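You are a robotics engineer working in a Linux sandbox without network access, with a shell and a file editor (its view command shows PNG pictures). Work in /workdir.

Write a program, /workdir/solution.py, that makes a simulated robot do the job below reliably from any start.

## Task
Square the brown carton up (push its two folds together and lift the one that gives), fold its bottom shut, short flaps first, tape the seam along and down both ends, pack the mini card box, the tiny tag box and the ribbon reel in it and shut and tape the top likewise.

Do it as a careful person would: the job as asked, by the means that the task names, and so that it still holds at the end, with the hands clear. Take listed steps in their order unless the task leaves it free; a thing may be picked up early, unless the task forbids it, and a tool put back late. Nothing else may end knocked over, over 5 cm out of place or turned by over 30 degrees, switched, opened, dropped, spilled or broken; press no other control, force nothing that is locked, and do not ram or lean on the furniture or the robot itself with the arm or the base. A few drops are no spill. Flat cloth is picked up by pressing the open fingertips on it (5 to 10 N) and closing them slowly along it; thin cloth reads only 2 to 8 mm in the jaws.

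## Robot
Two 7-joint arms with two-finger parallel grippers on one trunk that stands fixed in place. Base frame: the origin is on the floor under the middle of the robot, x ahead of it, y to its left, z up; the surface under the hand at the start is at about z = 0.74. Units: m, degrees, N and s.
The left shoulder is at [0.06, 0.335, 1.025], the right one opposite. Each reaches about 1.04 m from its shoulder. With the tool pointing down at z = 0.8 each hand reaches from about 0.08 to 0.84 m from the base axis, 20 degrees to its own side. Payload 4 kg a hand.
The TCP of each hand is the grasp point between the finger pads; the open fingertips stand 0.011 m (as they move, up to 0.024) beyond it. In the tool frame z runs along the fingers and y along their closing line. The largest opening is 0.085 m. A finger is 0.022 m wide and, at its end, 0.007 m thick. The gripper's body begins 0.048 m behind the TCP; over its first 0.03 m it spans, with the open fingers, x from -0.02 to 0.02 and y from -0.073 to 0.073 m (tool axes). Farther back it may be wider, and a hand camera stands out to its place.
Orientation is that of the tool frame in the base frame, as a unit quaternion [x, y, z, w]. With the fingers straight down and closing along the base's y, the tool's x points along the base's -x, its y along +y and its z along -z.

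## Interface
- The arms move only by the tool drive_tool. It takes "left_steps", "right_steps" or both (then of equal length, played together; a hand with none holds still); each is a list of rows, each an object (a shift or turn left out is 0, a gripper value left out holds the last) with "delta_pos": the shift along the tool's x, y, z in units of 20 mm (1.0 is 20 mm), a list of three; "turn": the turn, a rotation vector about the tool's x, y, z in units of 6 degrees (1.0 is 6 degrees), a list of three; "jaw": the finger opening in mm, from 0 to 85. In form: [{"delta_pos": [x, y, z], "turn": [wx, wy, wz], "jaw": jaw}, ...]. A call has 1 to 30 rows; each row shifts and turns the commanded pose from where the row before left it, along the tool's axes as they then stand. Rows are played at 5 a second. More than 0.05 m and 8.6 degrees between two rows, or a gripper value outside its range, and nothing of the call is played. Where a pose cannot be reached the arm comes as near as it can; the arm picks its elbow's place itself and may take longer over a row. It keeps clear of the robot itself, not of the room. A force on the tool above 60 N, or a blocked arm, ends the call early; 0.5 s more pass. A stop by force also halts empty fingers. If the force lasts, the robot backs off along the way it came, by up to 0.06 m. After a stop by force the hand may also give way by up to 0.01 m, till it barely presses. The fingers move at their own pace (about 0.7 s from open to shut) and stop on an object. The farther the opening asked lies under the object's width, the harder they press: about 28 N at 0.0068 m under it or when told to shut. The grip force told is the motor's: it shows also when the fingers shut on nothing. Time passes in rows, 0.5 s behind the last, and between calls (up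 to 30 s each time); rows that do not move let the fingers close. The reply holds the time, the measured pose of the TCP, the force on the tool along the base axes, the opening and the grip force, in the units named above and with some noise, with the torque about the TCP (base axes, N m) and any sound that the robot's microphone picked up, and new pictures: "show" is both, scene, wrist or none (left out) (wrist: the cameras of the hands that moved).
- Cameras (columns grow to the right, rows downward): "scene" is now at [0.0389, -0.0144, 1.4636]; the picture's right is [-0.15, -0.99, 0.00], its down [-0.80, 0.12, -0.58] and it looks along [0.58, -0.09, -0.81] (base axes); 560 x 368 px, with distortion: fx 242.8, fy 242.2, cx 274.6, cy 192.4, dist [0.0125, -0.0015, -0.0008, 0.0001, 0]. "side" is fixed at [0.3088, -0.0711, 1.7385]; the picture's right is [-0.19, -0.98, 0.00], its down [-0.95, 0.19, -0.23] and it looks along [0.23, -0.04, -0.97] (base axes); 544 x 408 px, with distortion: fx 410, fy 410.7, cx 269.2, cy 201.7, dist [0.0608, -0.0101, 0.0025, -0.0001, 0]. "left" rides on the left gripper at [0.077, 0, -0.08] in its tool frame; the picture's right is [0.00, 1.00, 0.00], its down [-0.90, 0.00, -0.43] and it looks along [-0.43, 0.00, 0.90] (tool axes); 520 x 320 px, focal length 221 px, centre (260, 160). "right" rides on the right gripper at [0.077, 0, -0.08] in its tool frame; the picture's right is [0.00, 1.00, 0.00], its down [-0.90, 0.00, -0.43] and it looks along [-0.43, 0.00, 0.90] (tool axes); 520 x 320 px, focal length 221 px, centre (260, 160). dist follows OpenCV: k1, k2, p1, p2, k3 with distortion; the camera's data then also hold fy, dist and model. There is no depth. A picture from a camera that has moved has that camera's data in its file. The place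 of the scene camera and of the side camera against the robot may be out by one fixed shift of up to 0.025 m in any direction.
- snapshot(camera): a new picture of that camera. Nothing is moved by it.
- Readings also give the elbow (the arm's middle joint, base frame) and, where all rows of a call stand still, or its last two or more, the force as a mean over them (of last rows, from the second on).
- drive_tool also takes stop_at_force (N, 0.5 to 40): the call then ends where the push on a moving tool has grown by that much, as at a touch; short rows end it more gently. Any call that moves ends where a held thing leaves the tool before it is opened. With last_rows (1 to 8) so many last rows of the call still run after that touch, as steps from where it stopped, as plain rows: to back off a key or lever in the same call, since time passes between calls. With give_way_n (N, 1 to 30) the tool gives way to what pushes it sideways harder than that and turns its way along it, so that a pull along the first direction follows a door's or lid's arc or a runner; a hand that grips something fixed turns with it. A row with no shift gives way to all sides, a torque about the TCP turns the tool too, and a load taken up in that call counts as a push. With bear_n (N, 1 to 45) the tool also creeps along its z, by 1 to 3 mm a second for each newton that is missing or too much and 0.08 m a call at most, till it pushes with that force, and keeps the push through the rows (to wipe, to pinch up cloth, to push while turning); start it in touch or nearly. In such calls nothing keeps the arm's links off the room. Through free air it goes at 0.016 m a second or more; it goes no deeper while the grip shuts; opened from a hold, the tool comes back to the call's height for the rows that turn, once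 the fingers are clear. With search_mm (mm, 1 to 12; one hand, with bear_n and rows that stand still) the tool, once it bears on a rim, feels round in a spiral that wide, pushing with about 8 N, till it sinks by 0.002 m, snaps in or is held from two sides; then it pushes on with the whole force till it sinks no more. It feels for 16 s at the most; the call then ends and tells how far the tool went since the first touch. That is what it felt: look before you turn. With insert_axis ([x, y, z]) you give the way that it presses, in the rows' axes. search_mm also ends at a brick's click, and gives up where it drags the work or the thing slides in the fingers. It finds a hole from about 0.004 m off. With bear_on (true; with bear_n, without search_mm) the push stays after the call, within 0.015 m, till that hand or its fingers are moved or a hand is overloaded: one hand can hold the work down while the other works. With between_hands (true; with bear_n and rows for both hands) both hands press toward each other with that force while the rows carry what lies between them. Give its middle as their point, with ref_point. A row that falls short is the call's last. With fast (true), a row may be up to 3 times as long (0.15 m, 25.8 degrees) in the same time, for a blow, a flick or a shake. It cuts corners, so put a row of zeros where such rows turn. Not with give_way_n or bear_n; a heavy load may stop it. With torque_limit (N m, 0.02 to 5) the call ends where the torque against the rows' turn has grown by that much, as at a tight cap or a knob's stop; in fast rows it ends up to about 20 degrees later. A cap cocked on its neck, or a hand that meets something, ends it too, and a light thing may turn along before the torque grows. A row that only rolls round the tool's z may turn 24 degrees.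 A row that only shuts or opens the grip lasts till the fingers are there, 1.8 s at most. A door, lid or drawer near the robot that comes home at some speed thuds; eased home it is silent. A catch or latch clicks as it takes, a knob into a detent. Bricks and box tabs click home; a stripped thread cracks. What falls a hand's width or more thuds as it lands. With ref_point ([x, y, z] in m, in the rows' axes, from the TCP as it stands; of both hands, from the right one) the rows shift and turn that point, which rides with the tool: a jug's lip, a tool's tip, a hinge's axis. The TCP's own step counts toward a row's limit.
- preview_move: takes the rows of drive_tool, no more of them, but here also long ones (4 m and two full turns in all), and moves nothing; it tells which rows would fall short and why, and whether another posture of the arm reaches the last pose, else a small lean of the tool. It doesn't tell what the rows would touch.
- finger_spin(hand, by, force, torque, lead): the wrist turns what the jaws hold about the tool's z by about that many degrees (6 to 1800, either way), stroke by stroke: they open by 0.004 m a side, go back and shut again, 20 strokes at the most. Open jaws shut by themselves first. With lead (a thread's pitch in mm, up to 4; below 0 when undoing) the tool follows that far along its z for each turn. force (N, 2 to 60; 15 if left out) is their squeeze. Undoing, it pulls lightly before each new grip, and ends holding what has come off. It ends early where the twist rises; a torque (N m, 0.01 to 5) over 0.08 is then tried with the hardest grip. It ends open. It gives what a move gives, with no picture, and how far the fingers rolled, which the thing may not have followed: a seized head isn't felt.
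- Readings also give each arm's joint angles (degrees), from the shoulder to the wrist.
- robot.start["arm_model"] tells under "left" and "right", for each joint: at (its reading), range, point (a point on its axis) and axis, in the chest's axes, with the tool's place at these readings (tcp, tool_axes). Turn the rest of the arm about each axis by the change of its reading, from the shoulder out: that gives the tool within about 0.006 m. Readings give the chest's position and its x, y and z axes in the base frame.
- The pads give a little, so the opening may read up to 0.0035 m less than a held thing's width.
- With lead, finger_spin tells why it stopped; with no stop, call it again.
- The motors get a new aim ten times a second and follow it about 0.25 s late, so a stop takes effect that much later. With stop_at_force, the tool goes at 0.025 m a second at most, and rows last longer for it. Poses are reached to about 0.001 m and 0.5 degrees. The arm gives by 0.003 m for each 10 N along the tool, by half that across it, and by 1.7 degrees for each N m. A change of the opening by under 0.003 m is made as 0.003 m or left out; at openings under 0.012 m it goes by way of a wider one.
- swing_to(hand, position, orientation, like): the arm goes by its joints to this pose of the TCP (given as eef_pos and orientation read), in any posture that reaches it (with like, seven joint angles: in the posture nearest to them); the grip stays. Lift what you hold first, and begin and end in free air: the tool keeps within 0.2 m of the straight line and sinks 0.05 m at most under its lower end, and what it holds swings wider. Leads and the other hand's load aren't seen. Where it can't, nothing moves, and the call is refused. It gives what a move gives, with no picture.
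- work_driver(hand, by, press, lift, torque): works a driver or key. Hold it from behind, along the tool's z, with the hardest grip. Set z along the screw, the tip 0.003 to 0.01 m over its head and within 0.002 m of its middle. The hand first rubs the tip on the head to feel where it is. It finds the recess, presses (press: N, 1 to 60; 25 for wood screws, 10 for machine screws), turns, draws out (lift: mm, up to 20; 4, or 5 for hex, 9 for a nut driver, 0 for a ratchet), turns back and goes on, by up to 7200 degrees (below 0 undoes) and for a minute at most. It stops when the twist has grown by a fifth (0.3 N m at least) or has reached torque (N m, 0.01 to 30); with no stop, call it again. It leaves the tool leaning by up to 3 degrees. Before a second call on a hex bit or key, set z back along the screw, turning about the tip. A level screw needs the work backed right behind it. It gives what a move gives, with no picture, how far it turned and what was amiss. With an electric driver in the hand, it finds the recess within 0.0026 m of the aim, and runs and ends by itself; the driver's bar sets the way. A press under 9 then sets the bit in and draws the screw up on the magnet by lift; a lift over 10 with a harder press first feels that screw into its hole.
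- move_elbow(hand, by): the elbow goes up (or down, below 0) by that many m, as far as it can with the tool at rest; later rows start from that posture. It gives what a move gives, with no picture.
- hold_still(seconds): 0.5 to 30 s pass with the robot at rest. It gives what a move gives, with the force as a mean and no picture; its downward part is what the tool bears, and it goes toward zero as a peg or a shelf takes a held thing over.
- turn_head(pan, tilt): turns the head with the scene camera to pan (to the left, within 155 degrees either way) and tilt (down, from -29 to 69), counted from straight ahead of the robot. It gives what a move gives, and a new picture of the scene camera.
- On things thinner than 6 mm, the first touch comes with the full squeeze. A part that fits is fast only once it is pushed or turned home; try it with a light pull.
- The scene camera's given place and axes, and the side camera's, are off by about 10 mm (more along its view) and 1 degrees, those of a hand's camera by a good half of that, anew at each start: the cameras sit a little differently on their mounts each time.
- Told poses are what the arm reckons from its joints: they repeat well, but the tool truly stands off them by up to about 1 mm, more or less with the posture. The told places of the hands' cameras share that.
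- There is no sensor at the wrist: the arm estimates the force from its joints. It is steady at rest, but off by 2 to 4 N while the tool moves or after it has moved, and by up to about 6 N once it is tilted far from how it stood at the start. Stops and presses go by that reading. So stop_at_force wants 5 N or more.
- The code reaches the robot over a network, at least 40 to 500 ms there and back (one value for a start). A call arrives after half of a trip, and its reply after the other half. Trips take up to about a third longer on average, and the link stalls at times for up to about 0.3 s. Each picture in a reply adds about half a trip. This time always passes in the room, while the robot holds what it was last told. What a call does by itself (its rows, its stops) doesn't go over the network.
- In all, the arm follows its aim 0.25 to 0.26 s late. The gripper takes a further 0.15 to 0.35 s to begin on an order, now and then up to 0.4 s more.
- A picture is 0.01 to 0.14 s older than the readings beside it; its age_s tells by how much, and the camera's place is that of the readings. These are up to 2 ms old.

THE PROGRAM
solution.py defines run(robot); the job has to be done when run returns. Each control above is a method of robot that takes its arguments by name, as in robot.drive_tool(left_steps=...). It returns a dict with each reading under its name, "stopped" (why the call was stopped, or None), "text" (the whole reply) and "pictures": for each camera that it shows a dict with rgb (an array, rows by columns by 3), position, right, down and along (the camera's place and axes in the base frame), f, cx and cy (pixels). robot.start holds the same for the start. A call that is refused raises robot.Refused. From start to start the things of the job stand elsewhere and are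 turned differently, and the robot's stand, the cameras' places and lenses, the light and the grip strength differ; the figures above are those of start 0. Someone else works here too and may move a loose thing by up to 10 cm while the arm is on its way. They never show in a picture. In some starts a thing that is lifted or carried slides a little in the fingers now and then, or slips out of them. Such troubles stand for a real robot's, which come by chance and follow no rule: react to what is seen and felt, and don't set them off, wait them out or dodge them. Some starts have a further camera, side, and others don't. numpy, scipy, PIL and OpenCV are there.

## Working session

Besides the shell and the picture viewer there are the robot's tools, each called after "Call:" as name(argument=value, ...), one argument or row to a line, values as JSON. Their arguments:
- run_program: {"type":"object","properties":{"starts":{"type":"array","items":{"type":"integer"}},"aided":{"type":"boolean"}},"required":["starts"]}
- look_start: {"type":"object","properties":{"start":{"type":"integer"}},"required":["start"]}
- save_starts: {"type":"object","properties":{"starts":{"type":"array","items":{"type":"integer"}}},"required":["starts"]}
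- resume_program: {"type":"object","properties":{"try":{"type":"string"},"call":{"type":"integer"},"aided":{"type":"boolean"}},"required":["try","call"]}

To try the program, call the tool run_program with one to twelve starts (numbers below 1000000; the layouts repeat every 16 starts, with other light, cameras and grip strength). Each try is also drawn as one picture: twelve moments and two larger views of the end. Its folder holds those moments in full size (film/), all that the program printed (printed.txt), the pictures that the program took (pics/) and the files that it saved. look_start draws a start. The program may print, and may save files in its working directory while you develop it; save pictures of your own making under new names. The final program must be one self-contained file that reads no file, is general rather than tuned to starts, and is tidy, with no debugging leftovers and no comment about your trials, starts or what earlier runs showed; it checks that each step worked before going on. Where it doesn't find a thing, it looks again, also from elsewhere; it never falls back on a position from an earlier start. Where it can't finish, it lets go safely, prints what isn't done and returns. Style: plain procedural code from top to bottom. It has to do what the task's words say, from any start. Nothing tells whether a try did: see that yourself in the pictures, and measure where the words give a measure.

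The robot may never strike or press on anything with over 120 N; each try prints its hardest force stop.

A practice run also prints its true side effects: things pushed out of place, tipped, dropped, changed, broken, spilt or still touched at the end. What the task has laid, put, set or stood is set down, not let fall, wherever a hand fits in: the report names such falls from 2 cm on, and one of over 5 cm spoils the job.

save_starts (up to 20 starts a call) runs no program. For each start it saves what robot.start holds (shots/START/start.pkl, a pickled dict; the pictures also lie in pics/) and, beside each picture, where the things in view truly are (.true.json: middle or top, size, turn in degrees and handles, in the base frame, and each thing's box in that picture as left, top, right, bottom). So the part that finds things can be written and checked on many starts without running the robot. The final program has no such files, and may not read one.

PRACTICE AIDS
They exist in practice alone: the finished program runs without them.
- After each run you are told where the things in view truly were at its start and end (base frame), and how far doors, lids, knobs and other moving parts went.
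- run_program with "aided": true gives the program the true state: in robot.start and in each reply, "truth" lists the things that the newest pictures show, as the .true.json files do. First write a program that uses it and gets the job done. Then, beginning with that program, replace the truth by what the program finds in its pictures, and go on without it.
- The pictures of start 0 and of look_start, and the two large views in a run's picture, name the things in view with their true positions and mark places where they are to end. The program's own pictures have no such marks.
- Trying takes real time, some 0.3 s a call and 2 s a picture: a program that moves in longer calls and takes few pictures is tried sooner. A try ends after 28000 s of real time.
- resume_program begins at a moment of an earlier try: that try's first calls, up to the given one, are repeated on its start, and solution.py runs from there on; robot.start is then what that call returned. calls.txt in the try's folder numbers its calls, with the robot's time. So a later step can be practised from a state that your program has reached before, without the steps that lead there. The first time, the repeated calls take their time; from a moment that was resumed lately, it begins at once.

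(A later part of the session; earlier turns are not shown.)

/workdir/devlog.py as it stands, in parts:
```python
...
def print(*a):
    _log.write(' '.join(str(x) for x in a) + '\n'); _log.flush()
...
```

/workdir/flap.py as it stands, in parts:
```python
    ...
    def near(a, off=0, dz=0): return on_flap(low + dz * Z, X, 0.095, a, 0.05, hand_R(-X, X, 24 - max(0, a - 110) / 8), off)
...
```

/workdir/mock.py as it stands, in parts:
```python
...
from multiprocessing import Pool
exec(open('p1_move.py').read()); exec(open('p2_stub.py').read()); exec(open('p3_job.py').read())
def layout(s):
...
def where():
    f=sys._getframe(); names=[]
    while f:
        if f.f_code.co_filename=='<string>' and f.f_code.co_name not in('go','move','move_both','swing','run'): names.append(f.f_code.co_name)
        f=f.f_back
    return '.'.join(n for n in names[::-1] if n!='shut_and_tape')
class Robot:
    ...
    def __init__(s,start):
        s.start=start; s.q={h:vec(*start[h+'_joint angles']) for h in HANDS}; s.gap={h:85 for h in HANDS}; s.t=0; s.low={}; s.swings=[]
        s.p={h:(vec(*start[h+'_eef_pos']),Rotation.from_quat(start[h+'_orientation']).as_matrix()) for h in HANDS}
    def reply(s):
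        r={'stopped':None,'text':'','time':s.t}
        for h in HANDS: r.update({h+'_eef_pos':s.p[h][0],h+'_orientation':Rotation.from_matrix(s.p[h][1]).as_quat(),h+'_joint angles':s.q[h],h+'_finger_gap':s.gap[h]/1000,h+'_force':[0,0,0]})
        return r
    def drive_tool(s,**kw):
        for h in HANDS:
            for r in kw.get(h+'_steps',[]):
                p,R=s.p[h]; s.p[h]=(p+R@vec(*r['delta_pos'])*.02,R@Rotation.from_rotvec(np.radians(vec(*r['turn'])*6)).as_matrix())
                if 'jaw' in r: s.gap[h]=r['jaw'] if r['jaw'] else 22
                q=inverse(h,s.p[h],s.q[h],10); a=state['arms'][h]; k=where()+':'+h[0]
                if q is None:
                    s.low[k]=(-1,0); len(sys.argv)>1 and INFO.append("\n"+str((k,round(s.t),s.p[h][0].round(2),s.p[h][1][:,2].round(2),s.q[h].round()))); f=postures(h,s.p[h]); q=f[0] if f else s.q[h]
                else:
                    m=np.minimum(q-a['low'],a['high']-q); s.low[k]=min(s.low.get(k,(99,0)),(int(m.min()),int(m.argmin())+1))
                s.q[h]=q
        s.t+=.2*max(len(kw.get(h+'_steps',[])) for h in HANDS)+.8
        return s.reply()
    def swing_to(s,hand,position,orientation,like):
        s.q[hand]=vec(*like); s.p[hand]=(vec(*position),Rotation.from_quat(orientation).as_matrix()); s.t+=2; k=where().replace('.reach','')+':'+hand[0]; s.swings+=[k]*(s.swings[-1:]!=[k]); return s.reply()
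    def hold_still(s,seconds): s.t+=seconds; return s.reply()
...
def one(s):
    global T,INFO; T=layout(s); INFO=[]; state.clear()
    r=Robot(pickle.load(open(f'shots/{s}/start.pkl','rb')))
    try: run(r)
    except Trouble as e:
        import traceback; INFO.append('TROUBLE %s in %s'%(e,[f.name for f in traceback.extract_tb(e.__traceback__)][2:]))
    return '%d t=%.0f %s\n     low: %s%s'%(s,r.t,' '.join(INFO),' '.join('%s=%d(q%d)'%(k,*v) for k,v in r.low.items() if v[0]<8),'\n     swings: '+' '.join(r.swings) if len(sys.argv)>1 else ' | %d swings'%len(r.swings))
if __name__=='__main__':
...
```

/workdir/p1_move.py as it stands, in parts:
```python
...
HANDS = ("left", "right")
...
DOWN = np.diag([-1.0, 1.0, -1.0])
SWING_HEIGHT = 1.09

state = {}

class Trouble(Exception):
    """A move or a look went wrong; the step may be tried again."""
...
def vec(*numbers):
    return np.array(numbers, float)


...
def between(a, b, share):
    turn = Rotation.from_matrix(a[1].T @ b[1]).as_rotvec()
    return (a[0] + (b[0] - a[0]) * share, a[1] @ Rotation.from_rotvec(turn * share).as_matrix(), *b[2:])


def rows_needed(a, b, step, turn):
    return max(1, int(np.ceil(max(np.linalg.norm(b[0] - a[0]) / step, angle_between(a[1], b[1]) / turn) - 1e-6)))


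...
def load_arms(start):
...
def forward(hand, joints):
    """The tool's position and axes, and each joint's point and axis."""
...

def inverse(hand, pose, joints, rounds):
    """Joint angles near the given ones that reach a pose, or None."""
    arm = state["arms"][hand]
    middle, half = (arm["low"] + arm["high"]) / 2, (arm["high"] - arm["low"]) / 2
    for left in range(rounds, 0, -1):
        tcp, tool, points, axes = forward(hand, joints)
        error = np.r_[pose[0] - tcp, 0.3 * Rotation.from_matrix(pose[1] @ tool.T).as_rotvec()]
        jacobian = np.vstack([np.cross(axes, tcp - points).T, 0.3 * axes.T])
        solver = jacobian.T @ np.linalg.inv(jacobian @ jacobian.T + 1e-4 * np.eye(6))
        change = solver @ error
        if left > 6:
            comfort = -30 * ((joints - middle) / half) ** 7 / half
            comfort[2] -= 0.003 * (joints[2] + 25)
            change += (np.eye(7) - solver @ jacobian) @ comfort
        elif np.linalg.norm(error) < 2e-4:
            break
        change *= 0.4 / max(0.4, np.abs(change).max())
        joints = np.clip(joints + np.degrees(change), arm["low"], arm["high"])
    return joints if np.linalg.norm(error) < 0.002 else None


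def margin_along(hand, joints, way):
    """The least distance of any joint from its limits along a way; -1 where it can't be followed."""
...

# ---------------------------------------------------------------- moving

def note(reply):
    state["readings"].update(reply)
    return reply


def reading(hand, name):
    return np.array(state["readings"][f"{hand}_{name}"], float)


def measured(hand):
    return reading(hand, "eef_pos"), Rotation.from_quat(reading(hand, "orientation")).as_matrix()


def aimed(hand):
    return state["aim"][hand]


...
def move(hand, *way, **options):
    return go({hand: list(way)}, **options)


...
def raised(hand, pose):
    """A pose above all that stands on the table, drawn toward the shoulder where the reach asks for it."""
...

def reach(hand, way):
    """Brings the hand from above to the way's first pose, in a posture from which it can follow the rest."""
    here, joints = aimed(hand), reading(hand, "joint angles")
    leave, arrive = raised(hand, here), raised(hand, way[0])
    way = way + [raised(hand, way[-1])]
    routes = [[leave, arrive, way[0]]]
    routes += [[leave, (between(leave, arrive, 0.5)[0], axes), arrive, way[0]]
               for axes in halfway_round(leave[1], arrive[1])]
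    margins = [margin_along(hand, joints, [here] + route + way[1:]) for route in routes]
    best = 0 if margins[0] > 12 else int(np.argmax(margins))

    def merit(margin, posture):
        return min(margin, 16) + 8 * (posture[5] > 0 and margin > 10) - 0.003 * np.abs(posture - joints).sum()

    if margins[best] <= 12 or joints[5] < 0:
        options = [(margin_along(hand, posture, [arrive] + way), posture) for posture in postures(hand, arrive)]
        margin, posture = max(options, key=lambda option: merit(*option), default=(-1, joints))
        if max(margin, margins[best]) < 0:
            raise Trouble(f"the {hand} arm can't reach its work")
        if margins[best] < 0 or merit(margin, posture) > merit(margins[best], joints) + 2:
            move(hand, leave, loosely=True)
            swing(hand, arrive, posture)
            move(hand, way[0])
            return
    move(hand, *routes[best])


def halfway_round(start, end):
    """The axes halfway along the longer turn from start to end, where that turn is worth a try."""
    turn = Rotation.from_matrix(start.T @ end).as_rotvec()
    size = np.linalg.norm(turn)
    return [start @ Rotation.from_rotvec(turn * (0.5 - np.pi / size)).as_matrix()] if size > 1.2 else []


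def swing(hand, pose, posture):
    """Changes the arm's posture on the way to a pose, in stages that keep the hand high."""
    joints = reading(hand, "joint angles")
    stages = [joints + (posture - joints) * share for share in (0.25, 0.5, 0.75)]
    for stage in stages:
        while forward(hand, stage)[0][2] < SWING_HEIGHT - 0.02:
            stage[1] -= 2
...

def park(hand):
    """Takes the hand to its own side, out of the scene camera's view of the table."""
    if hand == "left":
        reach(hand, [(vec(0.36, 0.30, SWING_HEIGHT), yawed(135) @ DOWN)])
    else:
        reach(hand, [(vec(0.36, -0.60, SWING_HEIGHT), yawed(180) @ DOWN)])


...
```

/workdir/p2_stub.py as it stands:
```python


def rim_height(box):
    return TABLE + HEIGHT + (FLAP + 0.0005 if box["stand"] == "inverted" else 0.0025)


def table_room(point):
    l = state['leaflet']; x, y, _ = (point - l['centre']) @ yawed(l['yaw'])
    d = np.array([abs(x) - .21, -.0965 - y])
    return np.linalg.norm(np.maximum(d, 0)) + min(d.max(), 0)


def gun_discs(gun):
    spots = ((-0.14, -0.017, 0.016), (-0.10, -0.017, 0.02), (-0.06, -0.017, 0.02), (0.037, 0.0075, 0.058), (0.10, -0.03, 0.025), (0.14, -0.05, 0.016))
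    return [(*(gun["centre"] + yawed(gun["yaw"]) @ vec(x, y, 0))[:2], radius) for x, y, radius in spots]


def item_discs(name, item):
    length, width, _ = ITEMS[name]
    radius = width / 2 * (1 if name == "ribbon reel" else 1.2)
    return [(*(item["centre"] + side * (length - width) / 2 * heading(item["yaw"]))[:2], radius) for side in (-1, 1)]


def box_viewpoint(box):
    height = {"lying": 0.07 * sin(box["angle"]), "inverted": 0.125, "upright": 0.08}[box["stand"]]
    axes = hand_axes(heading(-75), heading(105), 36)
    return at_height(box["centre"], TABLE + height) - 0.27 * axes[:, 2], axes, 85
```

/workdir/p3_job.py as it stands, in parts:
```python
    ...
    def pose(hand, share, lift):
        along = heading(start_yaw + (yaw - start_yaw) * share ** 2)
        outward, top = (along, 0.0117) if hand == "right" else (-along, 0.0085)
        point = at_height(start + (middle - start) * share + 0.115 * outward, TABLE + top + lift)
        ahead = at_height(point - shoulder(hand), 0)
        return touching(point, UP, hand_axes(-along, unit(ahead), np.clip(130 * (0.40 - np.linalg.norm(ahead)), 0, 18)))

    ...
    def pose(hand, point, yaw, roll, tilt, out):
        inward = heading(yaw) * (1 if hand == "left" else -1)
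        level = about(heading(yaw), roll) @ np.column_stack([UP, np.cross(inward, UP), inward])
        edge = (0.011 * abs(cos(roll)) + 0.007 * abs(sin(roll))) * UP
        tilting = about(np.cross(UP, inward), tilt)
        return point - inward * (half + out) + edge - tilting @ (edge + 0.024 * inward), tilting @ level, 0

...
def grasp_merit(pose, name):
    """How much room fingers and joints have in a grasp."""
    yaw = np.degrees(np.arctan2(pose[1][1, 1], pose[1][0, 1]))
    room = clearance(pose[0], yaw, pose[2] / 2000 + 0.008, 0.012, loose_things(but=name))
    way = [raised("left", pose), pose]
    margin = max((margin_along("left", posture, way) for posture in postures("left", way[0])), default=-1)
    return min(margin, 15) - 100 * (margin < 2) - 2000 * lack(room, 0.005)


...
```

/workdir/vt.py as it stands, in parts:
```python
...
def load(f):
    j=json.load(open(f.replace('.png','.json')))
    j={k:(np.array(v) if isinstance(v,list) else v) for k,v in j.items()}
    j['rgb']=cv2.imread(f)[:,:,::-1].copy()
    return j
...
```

Call:
resume_program(
  try="030_start0",
  call=90,
  aided=true,
)

```text
start 0: the program ran to its end; ended at 309 s after 14 calls; force stops 0; side effects: none; picture: runs/032_start0/film.png
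truly, at the start (base frame, m): brown carton middle [0.481, -0.077, 0.742], turned -83.0 degrees; mini card box middle [0.633, 0.079, 0.756], turned 9.0 degrees; brown carton inside top [0.442, -0.082, 0.811], turned -83.0 degrees; tiny tag box middle [0.503, 0.1, 0.754], turned 144.0 degrees; ribbon reel middle [0.764, 0.078, 0.753], turned -167.0 degrees; brown carton back top flap middle [0.576, -0.202, 0.75], turned to 0.0 degrees (shut 90.0, open 0.0); brown carton back wall middle [0.497, -0.211, 0.75], turned to 178.0 degrees (shut 90.0, open 0.0); brown carton back bottom flap middle [0.417, -0.221, 0.75], turned to 0.0 degrees (shut 90.0, open 0.0); red tape gun middle [0.538, -0.52, 0.769], turned 5.0 degrees; brown carton front top flap middle [0.56, -0.068, 0.742], turned to 0.0 degrees (shut 90.0, open 0.0); brown carton left top flap middle [0.553, -0.041, 0.748], turned to 0.0 degrees (shut 90.0, open 0.0); brown carton left wall middle [0.478, -0.05, 0.748], turned to 2.0 degrees (shut 90.0, open 0.0); brown carton front bottom flap middle [0.401, -0.087, 0.742], turned to 0.0 degrees (shut 90.0, open 0.0); carton leaflet middle [0.878, -0.221, 0.873], turned -81.0 degrees; brown carton left bottom flap middle [0.402, -0.059, 0.748], turned to 0.0 degrees (shut 90.0, open 0.0)
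truly, at the end (base frame, m): brown carton middle [0.504, -0.245, 0.854], turned 14.0 degrees; mini card box middle [0.633, 0.079, 0.756], turned 9.0 degrees; brown carton inside top [0.487, -0.178, 0.894], turned 14.0 degrees; tiny tag box middle [0.503, 0.1, 0.754], turned 144.0 degrees; ribbon reel middle [0.764, 0.078, 0.753], turned -167.0 degrees; brown carton right bottom flap middle [0.593, -0.153, 0.93], turned to 0.0 degrees (shut 90.0, open 0.0); brown carton back bottom flap middle [0.494, -0.107, 0.934], turned to 0.0 degrees (shut 90.0, open 0.0); brown carton left bottom flap middle [0.405, -0.199, 0.93], turned to -0.0 degrees (shut 90.0, open 0.0); brown carton right wall middle [0.593, -0.153, 0.854], turned to 79.8 degrees (shut 90.0, open 0.0); brown carton front bottom flap middle [0.504, -0.245, 0.934], turned to 0.0 degrees (shut 90.0, open 0.0); brown carton back wall middle [0.494, -0.107, 0.854], turned to 100.2 degrees (shut 90.0, open 0.0); brown carton left wall middle [0.405, -0.199, 0.854], turned to 79.8 degrees (shut 90.0, open 0.0); brown carton right top flap middle [0.593, -0.153, 0.778], turned to 0.0 degrees (shut 90.0, open 0.0); brown carton back top flap middle [0.494, -0.107, 0.774], turned to 0.1 degrees (shut 90.0, open 0.0); brown carton front top flap middle [0.504, -0.245, 0.774], turned to 0.7 degrees (shut 90.0, open 0.0); brown carton left top flap middle [0.405, -0.199, 0.778], turned to -0.0 degrees (shut 90.0, open 0.0)
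truly, parts that move: brown carton back top flap turns from 90 (shut) to 0 (open) degrees: 0 at the start, 0 to 0.1 on the way, 0.1 at the end; brown carton back wall turns from 90 (shut) to 0 (open) degrees: 178 at the start, 100.2 to 178 on the way, 100.2 at the end; brown carton back bottom flap turns from 90 (shut) to 0 (open) degrees: 0 at the start, 0 to 0 on the way, 0 at the end; brown carton front top flap turns from 90 (shut) to 0 (open) degrees: 0 at the start, 0 to 0.7 on the way, 0.7 at the end; brown carton left top flap turns from 90 (shut) to 0 (open) degrees: 0 at the start, 0 to 0 on the way, -0 at the end; brown carton left wall turns from 90 (shut) to 0 (open) degrees: 2 at the start, 2 to 79.8 on the way, 79.8 at the end; brown carton front bottom flap turns from 90 (shut) to 0 (open) degrees: 0 at the start, 0 to 0 on the way, 0 at the end; brown carton left bottom flap turns from 90 (shut) to 0 (open) degrees: 0 at the start, 0 to 0 on the way, -0 at the end
```

```bash
cd /workdir; cat runs/032_start0/log.txt | cut -c1-200 | grep -v "^    \|^$"
```

```text
>> place [ 0.4947 -0.1759  0.    ] 194
 #94 t288 stage.find_box.park.reach:305 r [ 0.36 -0.6   1.09] e [0 0 0] 0.1 F [ 1  1 -1] T [-0.3  0.3 -0. ] g44.0 q [-20  13  28  85  -6  84  49]
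 #95 t289 stage.find_box.reach:301 l [ 0.453 -0.023  1.09 ] e [-1  0  0] 0.0 F [ 1 -1  2] T [ 0.4  0.  -0.2] g84.8 q [  19   13  -10   95  149  -50 -118]
 #99 swing stage.find_box.reach:302 left [ -7.  17. -44.  94. -15.  46.  50.] [ -7.  17. -44.  94. -15.  46.  49.]
 #100 t301 stage.find_box.reach:303 l [ 0.454 -0.023  1.084] e [0 0 0] 0.3 F [1 0 4] T [0.2 0.2 0. ] g84.8 q [ -7  18 -44  95 -15  45  50]
>> #102 t301 box inverted [ 0.499 -0.176] z0.854 y194 a79.8 d [ 4. -0.] 0 
 #103 t305 stage.fold_short_flaps.reach:305 r [ 0.624 -0.144  1.028] e [0 1 0] 0.2 F [ 0  1 -1] T [-0.3  0.   0. ] g0.0 q [22 42 11 49 -7 90  0]
 #104 t309 stage.fold_short_flaps.reach:305 l [ 0.382 -0.152  1.09 ] e [16 57 68] 20.4 F [2 0 2] T [ 0.1  0.3 -0. ] g0.0 q [ 72  26   6  71  21  69 -66]
>> TEXT left hand out of reach, approached as far as the arm can: row 11 (row 11: the arm would meet the other arm; short by 0.012 m and 6.0 degrees)
>> ERROR Traceback (most recent call last):
  File "solution.py", line 930, in run
  File "solution.py", line 979, in _run
  File "solution.py", line 985, in stage
  File "solution.py", line 829, in shut_and_tape
  File "solution.py", line 609, in fold_short_flaps
  File "solution.py", line 305, in reach
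  File "solution.py", line 260, in move
  File "solution.py", line 879, in go
  File "solution.py", line 249, in go
<run_path>.Trouble: the left arm fell short
>> END real 25 s card [0.633, 0.079, 0.756] y9 t0 | tag [0.503, 0.1, 0.754] y144 t0 | reel [0.764, 0.078, 0.753] y-167 t0 | tape [0.538, -0.52, 0.769] y5 t0 
```

```bash
cd /workdir; sed -n 1,200p flap.py | cut -c1-220; grep -n "short" runs/022_start0/log.txt | head; grep -c . runs/022_start0/log.txt
```

```text
def hand_R(cam, d, lean):
    """Fingers down, the camera toward cam, the wrist leaning toward d."""
    return rot(np.cross(Z, d), lean) @ np.column_stack([cam, np.cross(-Z, cam), -Z])
def touch(q, n, R, gap=0):
    """Pose in which the fingertips' foremost edge lies at q on a face with normal n."""
    lead = -np.clip(R[:, :2].T @ n / 0.15, -1, 1) * (0.010, gap / 2000 + 0.006)
    return q - R[:, :2] @ lead - R[:, 2] * (tip(gap) - 0.001), R, gap
def on_flap(c, d, half, alpha, s, R, off=0.0):
    a = np.radians(alpha)
    n = d * np.cos(a) + Z * np.sin(a)
    return touch(c + d * (half - s * np.sin(a)) + Z * s * np.cos(a) + n * (0.0035 + off), n, R)
def rim():
    c, yaw, roll, th = box_true()
    T = (yaw - 90) % 180 + 90
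    return c + 0.0455 * Z, rz(T)[:, 0], rz(T)[:, 1], T
def yaw_box(B, T):
    c, yaw, roll, th = box_true()
    def H(b, y, z, jaw): return (V(b[0], b[1], z) - 0.0693 * rz(y)[:, 1], rz(y + 180) @ DOWN, jaw)
    top = TABLE + 0.227
    reach('right', [H(c, yaw, top + 0.08, 40), H(c, yaw, top, 40), H(B, T - 180, top, 0)])
    go(right=[H(c, yaw, top + 0.04, 40), H(c, yaw, top - 0.005, 40)], step=0.02)
    go(right=[H(c, yaw, top - 0.005, 0)]); st('pinched')
    go(right=[H(c + (B - c) * f, yaw + (T - 180 - yaw) * f, top - 0.004, 0) for f in np.linspace(0, 1, 7)[1:]], step=0.01, turn=5); st('yawed')
    go(right=[H(B, T - 180, top - 0.004, 40)])
    go(right=[H(B, T - 180, top + 0.06, 40)], show='scene'); st('free')
def shut_short(top=150, hold=15):
    c, X, Y, T = rim(); low = c - 0.0045 * Z
    RL, RR = hand_R(-X, X, 24), hand_R(-X, X, 0)
    def near(a, off=0, dz=0): return on_flap(low + dz * Z, X, 0.095, a, 0.05, hand_R(-X, X, 24 - max(0, a - 110) / 8), off)
    def far(a, off=0, dz=0): return on_flap(low + dz * Z, -X, 0.095, a, 0.05, RR, off)
    def two(*way, **kw): return go(left=[near(*w) for w in way], right=[far(*w) for w in way], **kw)
    reach('right', [far(0, 0.02, 0.06), far(0), far(top)])
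    reach('left', [near(0, 0.02, 0.06), near(0), near(top)])
    two((0, 0.02)); st('beside')
    two(*[(a,) for a in np.linspace(0, top, 11)], step=0.008, show='scene'); st('in')
    if hold: wait(hold)
    two(*[(a,) for a in np.linspace(top, 80, 5)], (60, 0, 0.07), step=0.012, show='scene'); st('back')
def shut_long(hold=20):
    c, X, Y, T = rim()
    def side(d, a, off=0, dz=0): return on_flap(c + dz * Z, d, 0.0675, a, 0.045, hand_R(d, d, 25), off)
    def two(*way, **kw): return go(left=[side(-Y, *w) for w in way], right=[side(Y, *w) for w in way], **kw)
    for h, d in (('left', -Y), ('right', Y)):
        reach(h, [side(d, 0, 0.03, 0.06), side(d, 0), side(d, 90)])
    two((0, 0.02)); st('beside')
    two((0,), (10,), (20,), step=0.006, show='scene'); st('long 20')
    two(*[(a,) for a in (35, 50, 65, 80, 90)], step=0.008, show='scene'); st('long 90')
    two((90, -0.004), step=0.008, show='scene'); st('long pressed')
    wait(hold)
    two((75,), (60,), (45,), (30, 0.03, 0.03), (0, 0.10, 0.08), step=0.015, show='scene'); st('long off')
def holder(c, X, x, z, gap=44, lean=22):
    return touch(c + x * X + (0.0035 + z) * Z, Z, hand_R(-X, X, lean), gap)
def hold_flaps():
    c, X, Y, T = rim()
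    way = [holder(c, X, 0.078, z) for z in (0.09, 0.045, -0.006)]
    reach('left', way)
    go(left=way[1:], step=0.008, show='both'); st('held')
72
```

```bash
cd /workdir; grep -n -i "beside\|^in\|back" runs/022_start0/log.txt | cut -c1-250 | head; sed -n 1,30p runs/022_start0/log.txt | cut -c1-200; cat > clr.py <<'E'
def capsules(hand, q):
    tcp, tool, P, A = forward(hand, np.array(q, float))
    z, x, y = tool[:, 2], tool[:, 0], tool[:, 1]
    w = tcp - .31 * z
    return [('upper', P[1], P[3], .05), ('fore', P[3], w, .047), ('hand', w, tcp - .1 * z, .045), ('cam', tcp - .107 * z - .04 * x, tcp - .107 * z + .08 * x, .025),
            ('knuck', tcp - .075 * z - .045 * y, tcp - .075 * z + .045 * y, .022), ('tip', tcp - .06 * z, tcp + .012 * z, .012)]
def seg_dist(a, b, c, d):
    s = np.linspace(0, 1, 15)[:, None]; P = a + (b - a) * s; t = np.clip((P - c) @ (d - c) / ((d - c) @ (d - c)), 0, 1)
    return np.linalg.norm(P - c - t[:, None] * (d - c), axis=1).min()
def arm_gap(ql, qr):
    return min((seg_dist(a[1], a[2], b[1], b[2]) - a[3] - b[3], a[0], b[0]) for a in capsules('left', ql) for b in capsules('right', qr))
E
python3 - <<'E'
import pickle
exec(open('/workdir/p1_move.py').read()); exec(open('/workdir/clr.py').read())
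load_arms(pickle.load(open('/workdir/shots/0/start.pkl','rb')))
np.set_printoptions(precision=3,suppress=True)
ql,qr=[72,26,6,71,21,69,-66],[22,42,11,49,-7,90,0]
print(arm_gap(ql,qr)); 
for h,q in (('left',ql),('right',qr)): print(forward(h,np.array(q,float))[2])
E
```

```text
16:>> beside FL [-1, -2, 3] FR [0, 0, 0] [ 0.488 -0.252  0.854] y3 r-90 t90 th81.1 
23:>> back FL [0, -2, 2] FR [0, 0, -1] [ 0.484 -0.255  0.854] y3 r-90 t90 th87.1 lb=86 rb=93
28:>> beside FL [1, 1, 4] FR [0, 2, 0] [ 0.484 -0.255  0.854] y3 r-90 t90 th87.1 lb=86 rb=93
 swing plan right margin 42 [-4, 13, -26, 93, 6, 75, -106]
 swing right None [ 0.1 -0.4 -0.2] [-6, 13, -28, 93, 6, 75, -107]
 t213.2  right [ 0.4276 -0.2172  0.9616] err [-0.6  0.4 -0.4] 0.1 F [0.1, 0.9, -0.6] gap 0.04 q [-4, 18, -26, 104, 9, 60, -109]
 t214.5  right [ 0.4285 -0.2171  0.9615] err [ 0.3  0.5 -0.5] 0.1 F [-0.4, 2.0, -0.5] gap 0.0036 q [-4, 18, -26, 104, 9, 60, -109]
>> pinched FL [1, 0, 4] FR [0, 2, 0] [ 0.497 -0.209  0.854] y-83 r-90 t90 th87.8 
 t218.7  right [ 0.484  -0.3188  0.9629] err [ 0.4  0.4 -0.1] 0.3 F [0.4, 2.2, 0.2] gap 0.0036 q [-26, 25, -40, 97, 18, 64, -15]
>> yawed FL [1, 0, 4] FR [0, 2, 0] [ 0.488 -0.251  0.854] y3 r-91 t91 th81.1 
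 t220.0  right [ 0.484  -0.32    0.9625] err [ 0.4 -0.8 -0.5] 0.1 F [0.1, 1.7, 0.0] gap 0.04 q [-26, 25, -40, 97, 18, 64, -15]
 t221.0  right [ 0.4835 -0.3191  1.0272] err [-0.1  0.1  0.2] 0.2 F [1.1, 0.4, -0.7] gap 0.04 q [-27, 22, -40, 89, 14, 75, -12]
>> free FL [1, 0, 4] FR [1, 0, -1] [ 0.488 -0.252  0.854] y3 r-90 t90 th81.1 
 t223.2  right [ 0.6162 -0.2464  1.0284] err [ 0.  -1.   0.5] 0.1 F [0.4, 2.0, -0.2] gap 0.0 q [-8, 40, -36, 58, 22, 88, -19]
 swing plan left margin 30 [66, 48, -23, 45, 41, 88, -86]
 swing left None [-0.1  0.1 -1. ] [67, 48, -22, 45, 40, 87, -86]
 t233.2  left [ 0.3503 -0.2595  0.962 ] err [-0.8 -0.2  0.1] 0.3 F [-0.6, -1.9, 2.6] gap 0.0 q [65, 50, -23, 54, 42, 79, -91]
 t233.2  right [ 0.6162 -0.2447  0.968 ] err [0.  0.7 0.1] 0.1 F [0.1, 0.3, 0.0] gap 0.0 q [-9, 43, -37, 66, 24, 79, -22]
>> beside FL [-1, -2, 3] FR [0, 0, 0] [ 0.488 -0.252  0.854] y3 r-90 t90 th81.1 
 t238.7  left [ 0.4235 -0.255   0.8785] err [0.6 0.5 0.1] 0.5 F [4.9, -2.8, 4.8] gap 0.0 q [58, 58, -23, 51, 40, 72, -85]
 t238.7  right [ 0.5447 -0.2494  0.8766] err [-0.  -0.3  0.2] 0.1 F [-2.1, 2.0, 2.4] gap 0.0 q [-12, 40, -36, 91, 26, 58, -28]
>> in FL [5, -3, 5] FR [-2, 2, 2] [ 0.483 -0.254  0.854] y3 r-90 t90 th87.1 lb=143 rb=153
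   wait L [4.8, -2.9, 4.3] 0.0 R [-2.2, 2.3, 1.4] [-0.51, 0.05, 0.08] 0.0
 t258.6  left [ 0.4183 -0.2564  1.0113] err [-0.5 -0.7  0.2] 0.1 F [0.5, -2.5, 2.1] gap 0.0 q [62, 52, -22, 40, 41, 86, -79]
 t258.6  right [ 0.5518 -0.2491  1.0161] err [ 0.6 -0.3  0.2] 0.1 F [-0.5, 0.0, -0.8] gap 0.0 q [-13, 32, -40, 75, 20, 79, -22]
>> back FL [0, -2, 2] FR [0, 0, -1] [ 0.484 -0.255  0.854] y3 r-90 t90 th87.1 lb=86 rb=93
 t261.9  left [ 0.4773 -0.1357  1.0222] err [-0.2 -0.5  1.2] 0.2 F [1.5, -1.4, 2.4] gap 0.0 q [24, 36, -29, 71, 0, 58, -138]
 t264.9  right [ 0.4903 -0.3743  1.021 ] err [ 0.2  0.1 -0. ] 0.2 F [-0.7, 0.8, 0.2] gap 0.0 q [-37, 27, -24, 84, -14, 79, -68]
 t265.9  left [ 0.4776 -0.1457  0.9622] err [-0.4 -0.6  1.2] 0.1 F [0.7, 0.9, 4.0] gap 0.0 q [25, 39, -27, 76, 0, 49, -137]
 t265.9  right [ 0.4902 -0.3639  0.9619] err [0.7 0.5 0.9] 0.2 F [-0.1, 1.6, 0.0] gap 0.0 q [-36, 30, -23, 92, -14, 69, -66]
>> beside FL [1, 1, 4] FR [0, 2, 0] [ 0.484 -0.255  0.854] y3 r-90 t90 th87.1 lb=86 rb=93
 t268.0  left [ 0.4804 -0.1768  0.9596] err [0.5 3.9 0.1] 0.5 F [0.9, 8.0, 4.9] gap 0.0 q [30, 42, -25, 70, 1, 52, -140]
 t268.0  right [ 0.4894 -0.3337  0.9603] err [ 1.7 -4.9  0.8] 0.5 F [0.3, -6.8, -0.1] gap 0.0 q [-34, 28, -24, 94, -14, 66, -70]
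(np.float64(0.008122444249792124), 'hand', 'upper')
[[ 0.06   0.33   0.896]
 [ 0.065  0.332  1.025]
 [ 0.1    0.246  1.214]
 [ 0.122  0.156  1.403]
 [ 0.2   -0.036  1.377]
 [ 0.242 -0.133  1.365]
 [ 0.316 -0.147  1.215]]
[[ 0.06  -0.33   0.896]
 [ 0.062 -0.335  1.025]
 [ 0.195 -0.288  1.181]
 [ 0.324 -0.229  1.337]
 [ 0.525 -0.174  1.334]
 [ 0.628 -0.148  1.333]
 [ 0.627 -0.15   1.166]]
```

```bash
cd /workdir; cat > k8.py <<'E'
import pickle,re,glob
exec(open('/workdir/p1_move.py').read())
load_arms(pickle.load(open('/workdir/shots/0/start.pkl','rb')))
np.set_printoptions(precision=0,suppress=True,linewidth=200)
def inv(hand,pose,joints,rounds,k):
    arm = state["arms"][hand]
    middle, half = (arm["low"] + arm["high"]) / 2, (arm["high"] - arm["low"]) / 2
    for left in range(rounds, 0, -1):
        tcp, tool, points, axes = forward(hand, joints)
        error = np.r_[pose[0] - tcp, 0.3 * Rotation.from_matrix(pose[1] @ tool.T).as_rotvec()]
        J = np.vstack([np.cross(axes, tcp - points).T, 0.3 * axes.T])
        S = J.T @ np.linalg.inv(J @ J.T + 1e-4 * np.eye(6))
        change = S @ error
        if left>2: change += (np.eye(7) - S @ J) @ (-k * ((joints - middle) / half) ** 7 / half)
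        change *= 0.4 / max(0.4, np.abs(change).max())
        joints = np.clip(joints + np.degrees(change), arm["low"], arm["high"])
    return joints
last={}
for l in open('runs/030_start12/log.txt'):
    m=re.search(r'#(\d+) t\d+ (\S+) ([lr]) .* q \[(.*)\]',l)
    if 'swing' in l: last={}
    if not m: continue
    h={'l':'left','r':'right'}[m[3]]; q=np.array(m[4].split(),float)
    if h in last and 'reach' in m[2] and np.abs(q-last[h]).max()>25:
        a=forward(h,last[h])[:2]; b=forward(h,q)[:2]; way=[a,raised(h,a),raised(h,b),b]; out=[]
        for k in (0,30):
            j=last[h]
            for u,v in zip(way,way[1:]):
                n=rows_needed(u,v,.04,8)
                for i in range(n): j=inv(h,between(u,v,(i+1)/n),j,6,k)
            out.append(j)
        print(m[2][:22].ljust(22),m[3],last[h],q,out[0]-q,out[1]-q)
    last[h]=q
print(state['arms']['left']['low'],state['arms']['left']['high'])
E
python3 k8.py
```

```text
survey.reach:302       l [  3.  -1.  -2. 100.   0.  81.  40.] [ 26.  12. -20. 116.  12.  21. 110.] [ 1. -0.  1.  0. -1. -0.  1.] [-0.  0. -0. -0.  0.  0. -0.]
survey.reach:302       l [ 26.  12. -20. 116.  12.  21. 110.] [ 31.  11. -13. 116.   6.  21.  -5.] [ 0. -0.  0.  0. -0. -0.  0.] [-1.  0. -1. -0.  1.  0. -1.]
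survey.reach:302       l [ 31.  11. -13. 116.   6.  21.  -5.] [  37.   11.   -7.  117.    3.   21. -122.] [ 0. -0.  0.  0. -0. -0.  0.] [ 2. -0.  2.  0. -1. -0.  1.]
survey.park.reach:302  l [  37.   11.   -7.  117.    3.   21. -122.] [ 12.  -2.   7. 100.   0.  82.  39.] [ 1. -0.  1.  0.  0. -0. -0.] [ 2. -0.  2.  0.  0. -0. -0.]
survey.reach:302       r [-52.  13. -12.  84.   3.  84.  40.] [  30.    9.    6.  104.   -2.   51. -118.] [-33.   3. -40.  -1.  11.   0. -11.] [-32.   2. -38.  -1.  11.   0. -10.]
survey.reach:302       r [  30.    9.    6.  104.   -2.   51. -118.] [ 22.   9.  -4. 104.   1.  51.   0.] [ 0. -0.  0.  0. -0. -0.  0.] [ 1. -0.  1.  0. -0. -0.  0.]
survey.reach:302       r [ 22.   9.  -4. 104.   1.  51.   0.] [ 12.  10. -15. 104.   3.  51. 117.] [ 1. -0.  2.  0. -0. -0.  0.] [ 0. -0.  0.  0. -0. -0.  0.]
survey.park.reach:302  r [ 12.  10. -15. 104.   3.  51. 117.] [-23.  13.  25.  85.  -6.  84.  48.] [-2. -0. -2. -0.  1. -0. -1.] [-3. -0. -4. -0.  1. -0. -1.]
survey.find_box.reach: l [ 12.  -2.   7. 100.   0.  82.  39.] [ 12.  22.  -5. 108. -48.  40.  94.] [ 0. -0.  0.  0. -0.  0.  0.] [-0.  0. -0. -0.  0. -0. -0.]
find_box.park.reach:30 r [  9.  37.   3. 100.  -2.  44.  93.] [-17.  13.  33.  85.  -8.  84.  50.] [-0. -0. -0. -0.  0. -0. -0.] [-2. -0. -2. -0.  1. -0. -1.]
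find_box.reach:298     l [  17.   58.  -50.   76. -135.  -66.   11.] [  22.   45.  -56.   45. -143. -102.   23.] [ 0. -0.  0.  0. -0.  0.  0.] [-1.  2. -6. -0.  5. -2. -2.]
square_up.reach:302    l [ -8.  28. -44. 108. -16.  26.  60.] [  32.   40.   -2.   94.   -4.   42. -132.] [-1.  0. -1. -0.  1. -0. -1.] [ 6. -0.  9.  0. -8.  1.  7.]
find_box.park.reach:30 r [ -2.  29.   5.  77. -10.  76. 111.] [-18.  13.  32.  85.  -7.  84.  50.] [ 1.  0.  1.  0. -0.  0.  0.] [-3. -0. -4. -0.  1. -0. -1.]
find_box.reach:302     l [  11.   21.  -15.   97.  -14.   51. -119.] [ -6.  34. -57.  91.  12.  38.  29.] [ 1. -1.  2.  0. -3. -0.  2.] [ 2. -2.  5.  0. -7. -0.  5.]
turn_lengthwise.reach: r [-62.  14. -27.  84.   7.  84.  35.] [ 48.  14.  34.  97.  -8.  71. -98.] [-57.   3. -73.  -2.  20.   0. -21.] [-55.   3. -71.  -2.  19.   0. -20.]
find_box.park.reach:30 r [20. 22. 14. 83. -5. 76.  8.] [-19.  13.  31.  85.  -7.  84.  50.] [ 1.  0.  2.  0. -0.  0.  0.] [ 1.  0.  1.  0. -0.  0.  0.]
fold_short_flaps.reach r [-19.  13.  31.  85.  -7.  84.  50.] [ 24.  42.  16.  48. -10.  91.   2.] [-1. -0. -3. -0.  2. -0. -1.] [-2. -0. -6. -0.  4. -0. -2.]
[-175. -126. -175.    2. -175. -117. -175.] [175. 126. 175. 145. 175. 117. 175.]
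```

```bash
cd /workdir; python3 - <<'E'
s=open('p1_move.py').read()
a=s.index('def inverse'); b=s.index('# ---------------------------------------------------------------- moving')
s=s[:a]+'''def inverse(hand, pose, joints, easing=0):
    """The joint angles nearest to the given ones that reach a pose, or None.

    The first rounds, so many as easing tells, also draw the joints from their limits and set the elbow.
    """
    arm = state["arms"][hand]
    middle, half = (arm["low"] + arm["high"]) / 2, (arm["high"] - arm["low"]) / 2
    for count in range(easing + 10):
        tcp, tool, points, axes = forward(hand, joints)
        error = np.r_[pose[0] - tcp, 0.3 * Rotation.from_matrix(pose[1] @ tool.T).as_rotvec()]
        jacobian = np.vstack([np.cross(axes, tcp - points).T, 0.3 * axes.T])
        solver = jacobian.T @ np.linalg.inv(jacobian @ jacobian.T + 1e-4 * np.eye(6))
        change = solver @ error
        if count < easing:
            comfort = -30 * ((joints - middle) / half) ** 7 / half
            comfort[2] -= 0.01 * (joints[2] - ELBOW)
            change += (np.eye(7) - solver @ jacobian) @ comfort
        elif np.linalg.norm(error) < 5e-4:
            break
        change *= 0.4 / max(0.4, np.abs(change).max())
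        joints = np.clip(joints + np.degrees(change), arm["low"], arm["high"])
    return joints if np.linalg.norm(error) < 0.002 else None


def follow(hand, joints, way):
    """The least distance of any joint from its limits along a way (-1: it can't be followed) and the last posture."""
    arm, margin = state["arms"][hand], 90
    for a, b in zip(way, way[1:]):
        count = rows_needed(a, b, 0.04, 10)
        for i in range(count):
            joints = inverse(hand, between(a, b, (i + 1) / count), joints)
            if joints is None:
                return -1, None
            margin = min(margin, (joints - arm["low"]).min(), (arm["high"] - joints).min())
    return margin, joints


def merit(hand, joints, approach, way):
    """How well a posture suits an approach and the way behind it; below 0 it doesn't do."""
    margin, joints = follow(hand, joints, approach)
    if margin >= 0:
        margin = min(margin, follow(hand, joints, way)[0])
    if margin < 8:
        return margin
    return min(margin, 16) + 8 * (joints[5] > 0) + np.clip(12 - 0.4 * abs(joints[2] - ELBOW), 0, 8)


def postures(hand, pose):
    """The distinct elbow-up postures that reach a pose."""
    found = []
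    for wrist, roll in itertools.product(((10, 70), (-90, 60), (90, 60), (100, -60), (-100, -60)), (-110, 0, 110)):
        joints = inverse(hand, pose, vec(0 if hand == "left" else -20, 45, ELBOW, 90, *wrist, roll), 24)
        if (joints is not None and joints[1] > -25 and abs(joints[2] - ELBOW) < 60
                and all(np.abs(joints - other).max() > 40 for other in found)):
            found.append(joints)
    return found


'''+s[b:]
a=s.index('def reach'); b=s.index('def park')
s=s[:a]+'''def reach(hand, way):
    """Brings the hand from above to the way's first pose, in a posture from which it can follow the rest."""
    here, joints = aimed(hand), reading(hand, "joint angles")
    leave, arrive = raised(hand, here), raised(hand, way[0])
    way = way + [raised(hand, way[-1])]
    direct = merit(hand, joints, [here, leave, arrive, way[0]], way)
    if direct < 28:
        options = [(merit(hand, posture, [arrive, way[0]], way), posture) for posture in postures(hand, arrive)]
        best, posture = max(options, key=lambda option: option[0] - 0.003 * np.abs(option[1] - joints).sum(),
                            default=(-1, None))
        if max(best, direct) < 0:
            raise Trouble(f"the {hand} arm can't reach its work")
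        if direct < 0 or best > direct + 3:
            if here[0][2] < SWING_HEIGHT - 0.01:
                move(hand, leave, loosely=True)
            swing(hand, arrive, posture)
            move(hand, way[0])
            return
    move(hand, leave, arrive, way[0])


def swing(hand, pose, posture):
    """Changes the arm's posture on the way to a pose; the wrist is flipped in stages that keep the hand high."""
    joints = reading(hand, "joint angles")
    flips = abs(posture[4] - joints[4]) > 90
    stages = [joints + (posture - joints) * share for share in (0.33, 0.67) if flips]
    for stage in stages:
        while forward(hand, stage)[0][2] < SWING_HEIGHT - 0.02:
            stage[1] -= 2
    for like, goal in zip(stages + [posture], [forward(hand, stage) for stage in stages] + [pose]):
        try:
            reply = note(state["robot"].swing_to(hand=hand, position=goal[0].tolist(), like=like.tolist(),
                                                 orientation=Rotation.from_matrix(goal[1]).as_quat().tolist()))
        except state["robot"].Refused as refusal:
            raise Trouble(str(refusal))
        state["aim"][hand] = measured(hand) if reply["stopped"] else goal[:2]
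        if reply["stopped"]:
            raise Trouble(reply["stopped"])


'''+s[b:]
s=s.replace("SWING_HEIGHT = 1.09\n","SWING_HEIGHT = 1.09\nELBOW = -25\n")
open('p1_move.py','w').write(s)
s=open('p3_job.py').read()
s=s.replace('''margin = max((margin_along("left", posture, way) for''','''margin = max((follow("left", posture, way)[0] for''')
open('p3_job.py','w').write(s)
s=open('mock.py').read()
s=s.replace("exec(open('p3_job.py').read())","exec(open('p3_job.py').read()); exec(open('clr.py').read())")
s=s.replace('''        for h in HANDS:
            for r in kw.get(h+'_steps',[]):
''','''        for i in range(30):
          for h in HANDS:
            for r in kw.get(h+'_steps',[])[i:i+1]:
''').replace("q=inverse(h,s.p[h],s.q[h],10)","q=inverse(h,s.p[h],s.q[h])")
s=s.replace('''                s.q[h]=q
''','''                s.q[h]=q
                if i%3==0 and (h=='right' or 'right_steps' not in kw): s.near[k[:-2]]=min(s.near.get(k[:-2],(9,)),arm_gap(s.q['left'],s.q['right']))
''').replace("s.low={};","s.low={}; s.near={};")
s=s.replace('''        s.q[hand]=vec(*like);''','''        for f in (.2,.4,.6,.8,1):
            q=dict(s.q); q[hand]=q[hand]+(vec(*like)-q[hand])*f; k=where()+'.swing'; s.near[k]=min(s.near.get(k,(9,)),arm_gap(q['left'],q['right']))
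        s.t+=np.abs(vec(*like)-s.q[hand]).max()/50; s.ns=getattr(s,'ns',0)+1
        s.q[hand]=vec(*like);''').replace("s.t+=2;","s.t+=1;")
s=s.replace('''if v[0]<8),''','''if v[0]<8)+'\\n     near: '+' '.join('%s=%d(%s/%s)'%(k,v[0]*1000,*v[1:]) for k,v in r.near.items() if v[0]<.05),''').replace("%len(r.swings)","%r.ns")
open('mock.py','w').write(s)
E
time python3 mock.py 0 7 10 12
```

```text
0 t=1057 sq [  0.49  -0.14 -83.  ]->[  0.49  -0.14 -83.  ] B [ 0.49 -0.18] 194 
('reach:l', 544, array([ 0.46, -0.03,  1.06]), array([ 0.19, -0.74, -0.64]), array([  -8.,   22.,  -37.,  113.,  121.,  -29., -169.]))
     low: park.reach:r=3(q6) reach:l=-1(q0) take_gun:r=0(q6) lay_tape:r=5(q6) put_gun_back:r=5(q6)
     near: park.reach=15(cam/cam) fold_short_flaps.reach=-4(hand/upper) fold_short_flaps.reach.swing=10(hand/upper) fold_short_flaps=-21(cam/cam) fold_long_flaps=12(tip/tip) lay_tape=38(cam/knuck) spread_long_flaps=11(cam/cam)
     swings: park:r park:l reach:r park:r reach:l stand_up.carry:l stand_up.carry:r park:r reach:l park:r fold_short_flaps:l reach:l fold_long_flaps:l reach:l lay_tape:l reach:l turn_over.carry:l turn_over.carry:r park:r reach:l spread_long_flaps:l reach:l pack:l reach:l pack:l reach:l fold_short_flaps:l reach:l fold_long_flaps:l reach:l lay_tape:l reach:l
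7 t=493 sq [  0.42  -0.18 -85.  ]->[  0.42  -0.18 -85.  ] B [ 0.44 -0.11] 204 TROUBLE the left arm can't reach its work in ['turn_over', 'carry', 'reach']
     low: take_gun:r=1(q6) lay_tape:r=7(q6) put_gun_back:r=7(q6)
     near: park.reach=15(cam/cam) fold_short_flaps.reach=0(hand/upper) fold_short_flaps=-22(cam/cam) fold_long_flaps=12(tip/tip) lay_tape=38(cam/knuck)
     swings: park:r reach:r park:r reach:l stand_up.carry:l stand_up.carry:r park:r reach:l turn_lengthwise:r reach:l fold_long_flaps:l reach:l
10 t=524 sq [   0.33   -0.21 -105.  ]->[   0.39   -0.19 -102.  ] B [ 0.43 -0.14] 202 TROUBLE the left arm can't reach its work in ['turn_over', 'carry', 'reach']
     low: take_gun:r=0(q6) lay_tape:r=5(q6) put_gun_back:r=5(q6)
     near: park.reach=15(cam/cam) fold_short_flaps.reach=-4(hand/upper) fold_short_flaps=-22(cam/cam) fold_long_flaps=12(tip/tip) lay_tape=38(cam/knuck)
     swings: park:l park:r reach:l park:l reach:r park:r reach:l stand_up.carry:l stand_up.carry:r park:r reach:l turn_lengthwise:r fold_long_flaps:l reach:l
12 t=1091 sq [  0.53  -0.11 -20.  ]->[  0.51  -0.15 -82.  ] B [ 0.49 -0.18] 194 
('reach:l', 585, array([ 0.46, -0.03,  1.06]), array([ 0.19, -0.74, -0.64]), array([  -8.,   22.,  -37.,  113.,  121.,  -30., -169.]))
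     low: park.reach:r=3(q6) reach:l=-1(q0) take_gun:r=0(q6) lay_tape:r=5(q6) put_gun_back:r=5(q6)
     near: park.reach=15(cam/cam) fold_short_flaps.reach=0(hand/upper) fold_short_flaps.reach.swing=9(hand/upper) fold_short_flaps=-21(cam/cam) fold_long_flaps=12(tip/tip) lay_tape=38(cam/knuck) spread_long_flaps=11(cam/cam)
     swings: park:l park:r reach:r park:r slide_flat:l slide_flat:r park:r reach:l square_up:l reach:l stand_up.carry:l stand_up.carry:r park:r reach:l park:r fold_short_flaps:l reach:l fold_long_flaps:l reach:l lay_tape:l reach:l turn_over.carry:l turn_over.carry:r park:r reach:l spread_long_flaps:l reach:l pack:l reach:l fold_long_flaps:l reach:l lay_tape:l reach:l
real	0m16.625s
user	0m24.508s
sys	0m0.081s
```

```bash
cd /workdir; cat > k9.py <<'E'
import mock
from mock import *
def dbg(hand, way):
    try: _reach(hand, way)
    except Trouble:
        arrive = raised(hand, way[0]); way = way + [raised(hand, way[-1])]
        for p in postures(hand, arrive):
            print('posture', p.round()); j = p
            for i, (a, b) in enumerate(zip([arrive] + way, way)):
                m, k = follow(hand, j, [a, b]); print('   ', i, b[0].round(2), round(m), None if k is None else k.round())
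                if k is None: break
                j = k
        raise
_reach = mock.reach; mock.reach = dbg
print(mock.one(int(sys.argv[1])))
E
python3 k9.py 7 | cut -c1-150 | head -60
```

```text
posture [ -5.  -3. -25. 123. 117. -39.  -1.]
    0 [0.38 0.02 0.97] 9 [ -1.  13. -28. 136.  73. -27.  52.]
    1 [ 0.4  -0.03  0.84] 7 [ 20.  40. -13. 137.  32. -42.  96.]
    2 [ 0.41 -0.03  0.95] 9 [  6.  22. -30. 131.  50. -21.  72.]
    3 [ 0.47 -0.08  0.95] 22 [  1.  37. -34. 105. 125. -29.  20.]
    4 [ 0.47 -0.08  0.93] 33 [-25.  87. -65. 111. 101. -24.  86.]
    5 [ 0.47 -0.08  0.93] 34 [-23.  81. -58. 111.  95. -33.  -2.]
    6 [ 0.47 -0.08  0.93] 34 [-21.  79. -55. 111.  94. -36. -92.]
    7 [ 0.47 -0.08  0.95] 15 [   1.   37.  -34.  105.  124.  -29. -160.]
    8 [ 0.41 -0.03  0.95] 14 [   4.   23.  -32.  131.   49.  -20. -107.]
    9 [ 0.4  -0.03  0.83] 8 [ 19.  41. -13. 137.  31. -43. -82.]
    10 [ 0.4  -0.03  1.09] -1 None
7 t=493 sq [  0.42  -0.18 -85.  ]->[  0.42  -0.18 -85.  ] B [ 0.44 -0.11] 204 TROUBLE the left arm can't reach its work in ['turn_over', 'carry', 'dbg
     low: take_gun:r=1(q6) lay_tape:r=7(q6) put_gun_back:r=7(q6)
     near: park.reach=15(cam/cam) fold_short_flaps.reach=0(hand/upper) fold_short_flaps=-22(cam/cam) fold_long_flaps=12(tip/tip) lay_tape=38(cam/knuck
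     swings: park:r reach:r park:r reach:l stand_up.carry:l stand_up.carry:r park:r reach:l turn_lengthwise:r reach:l fold_long_flaps:l reach:l
```

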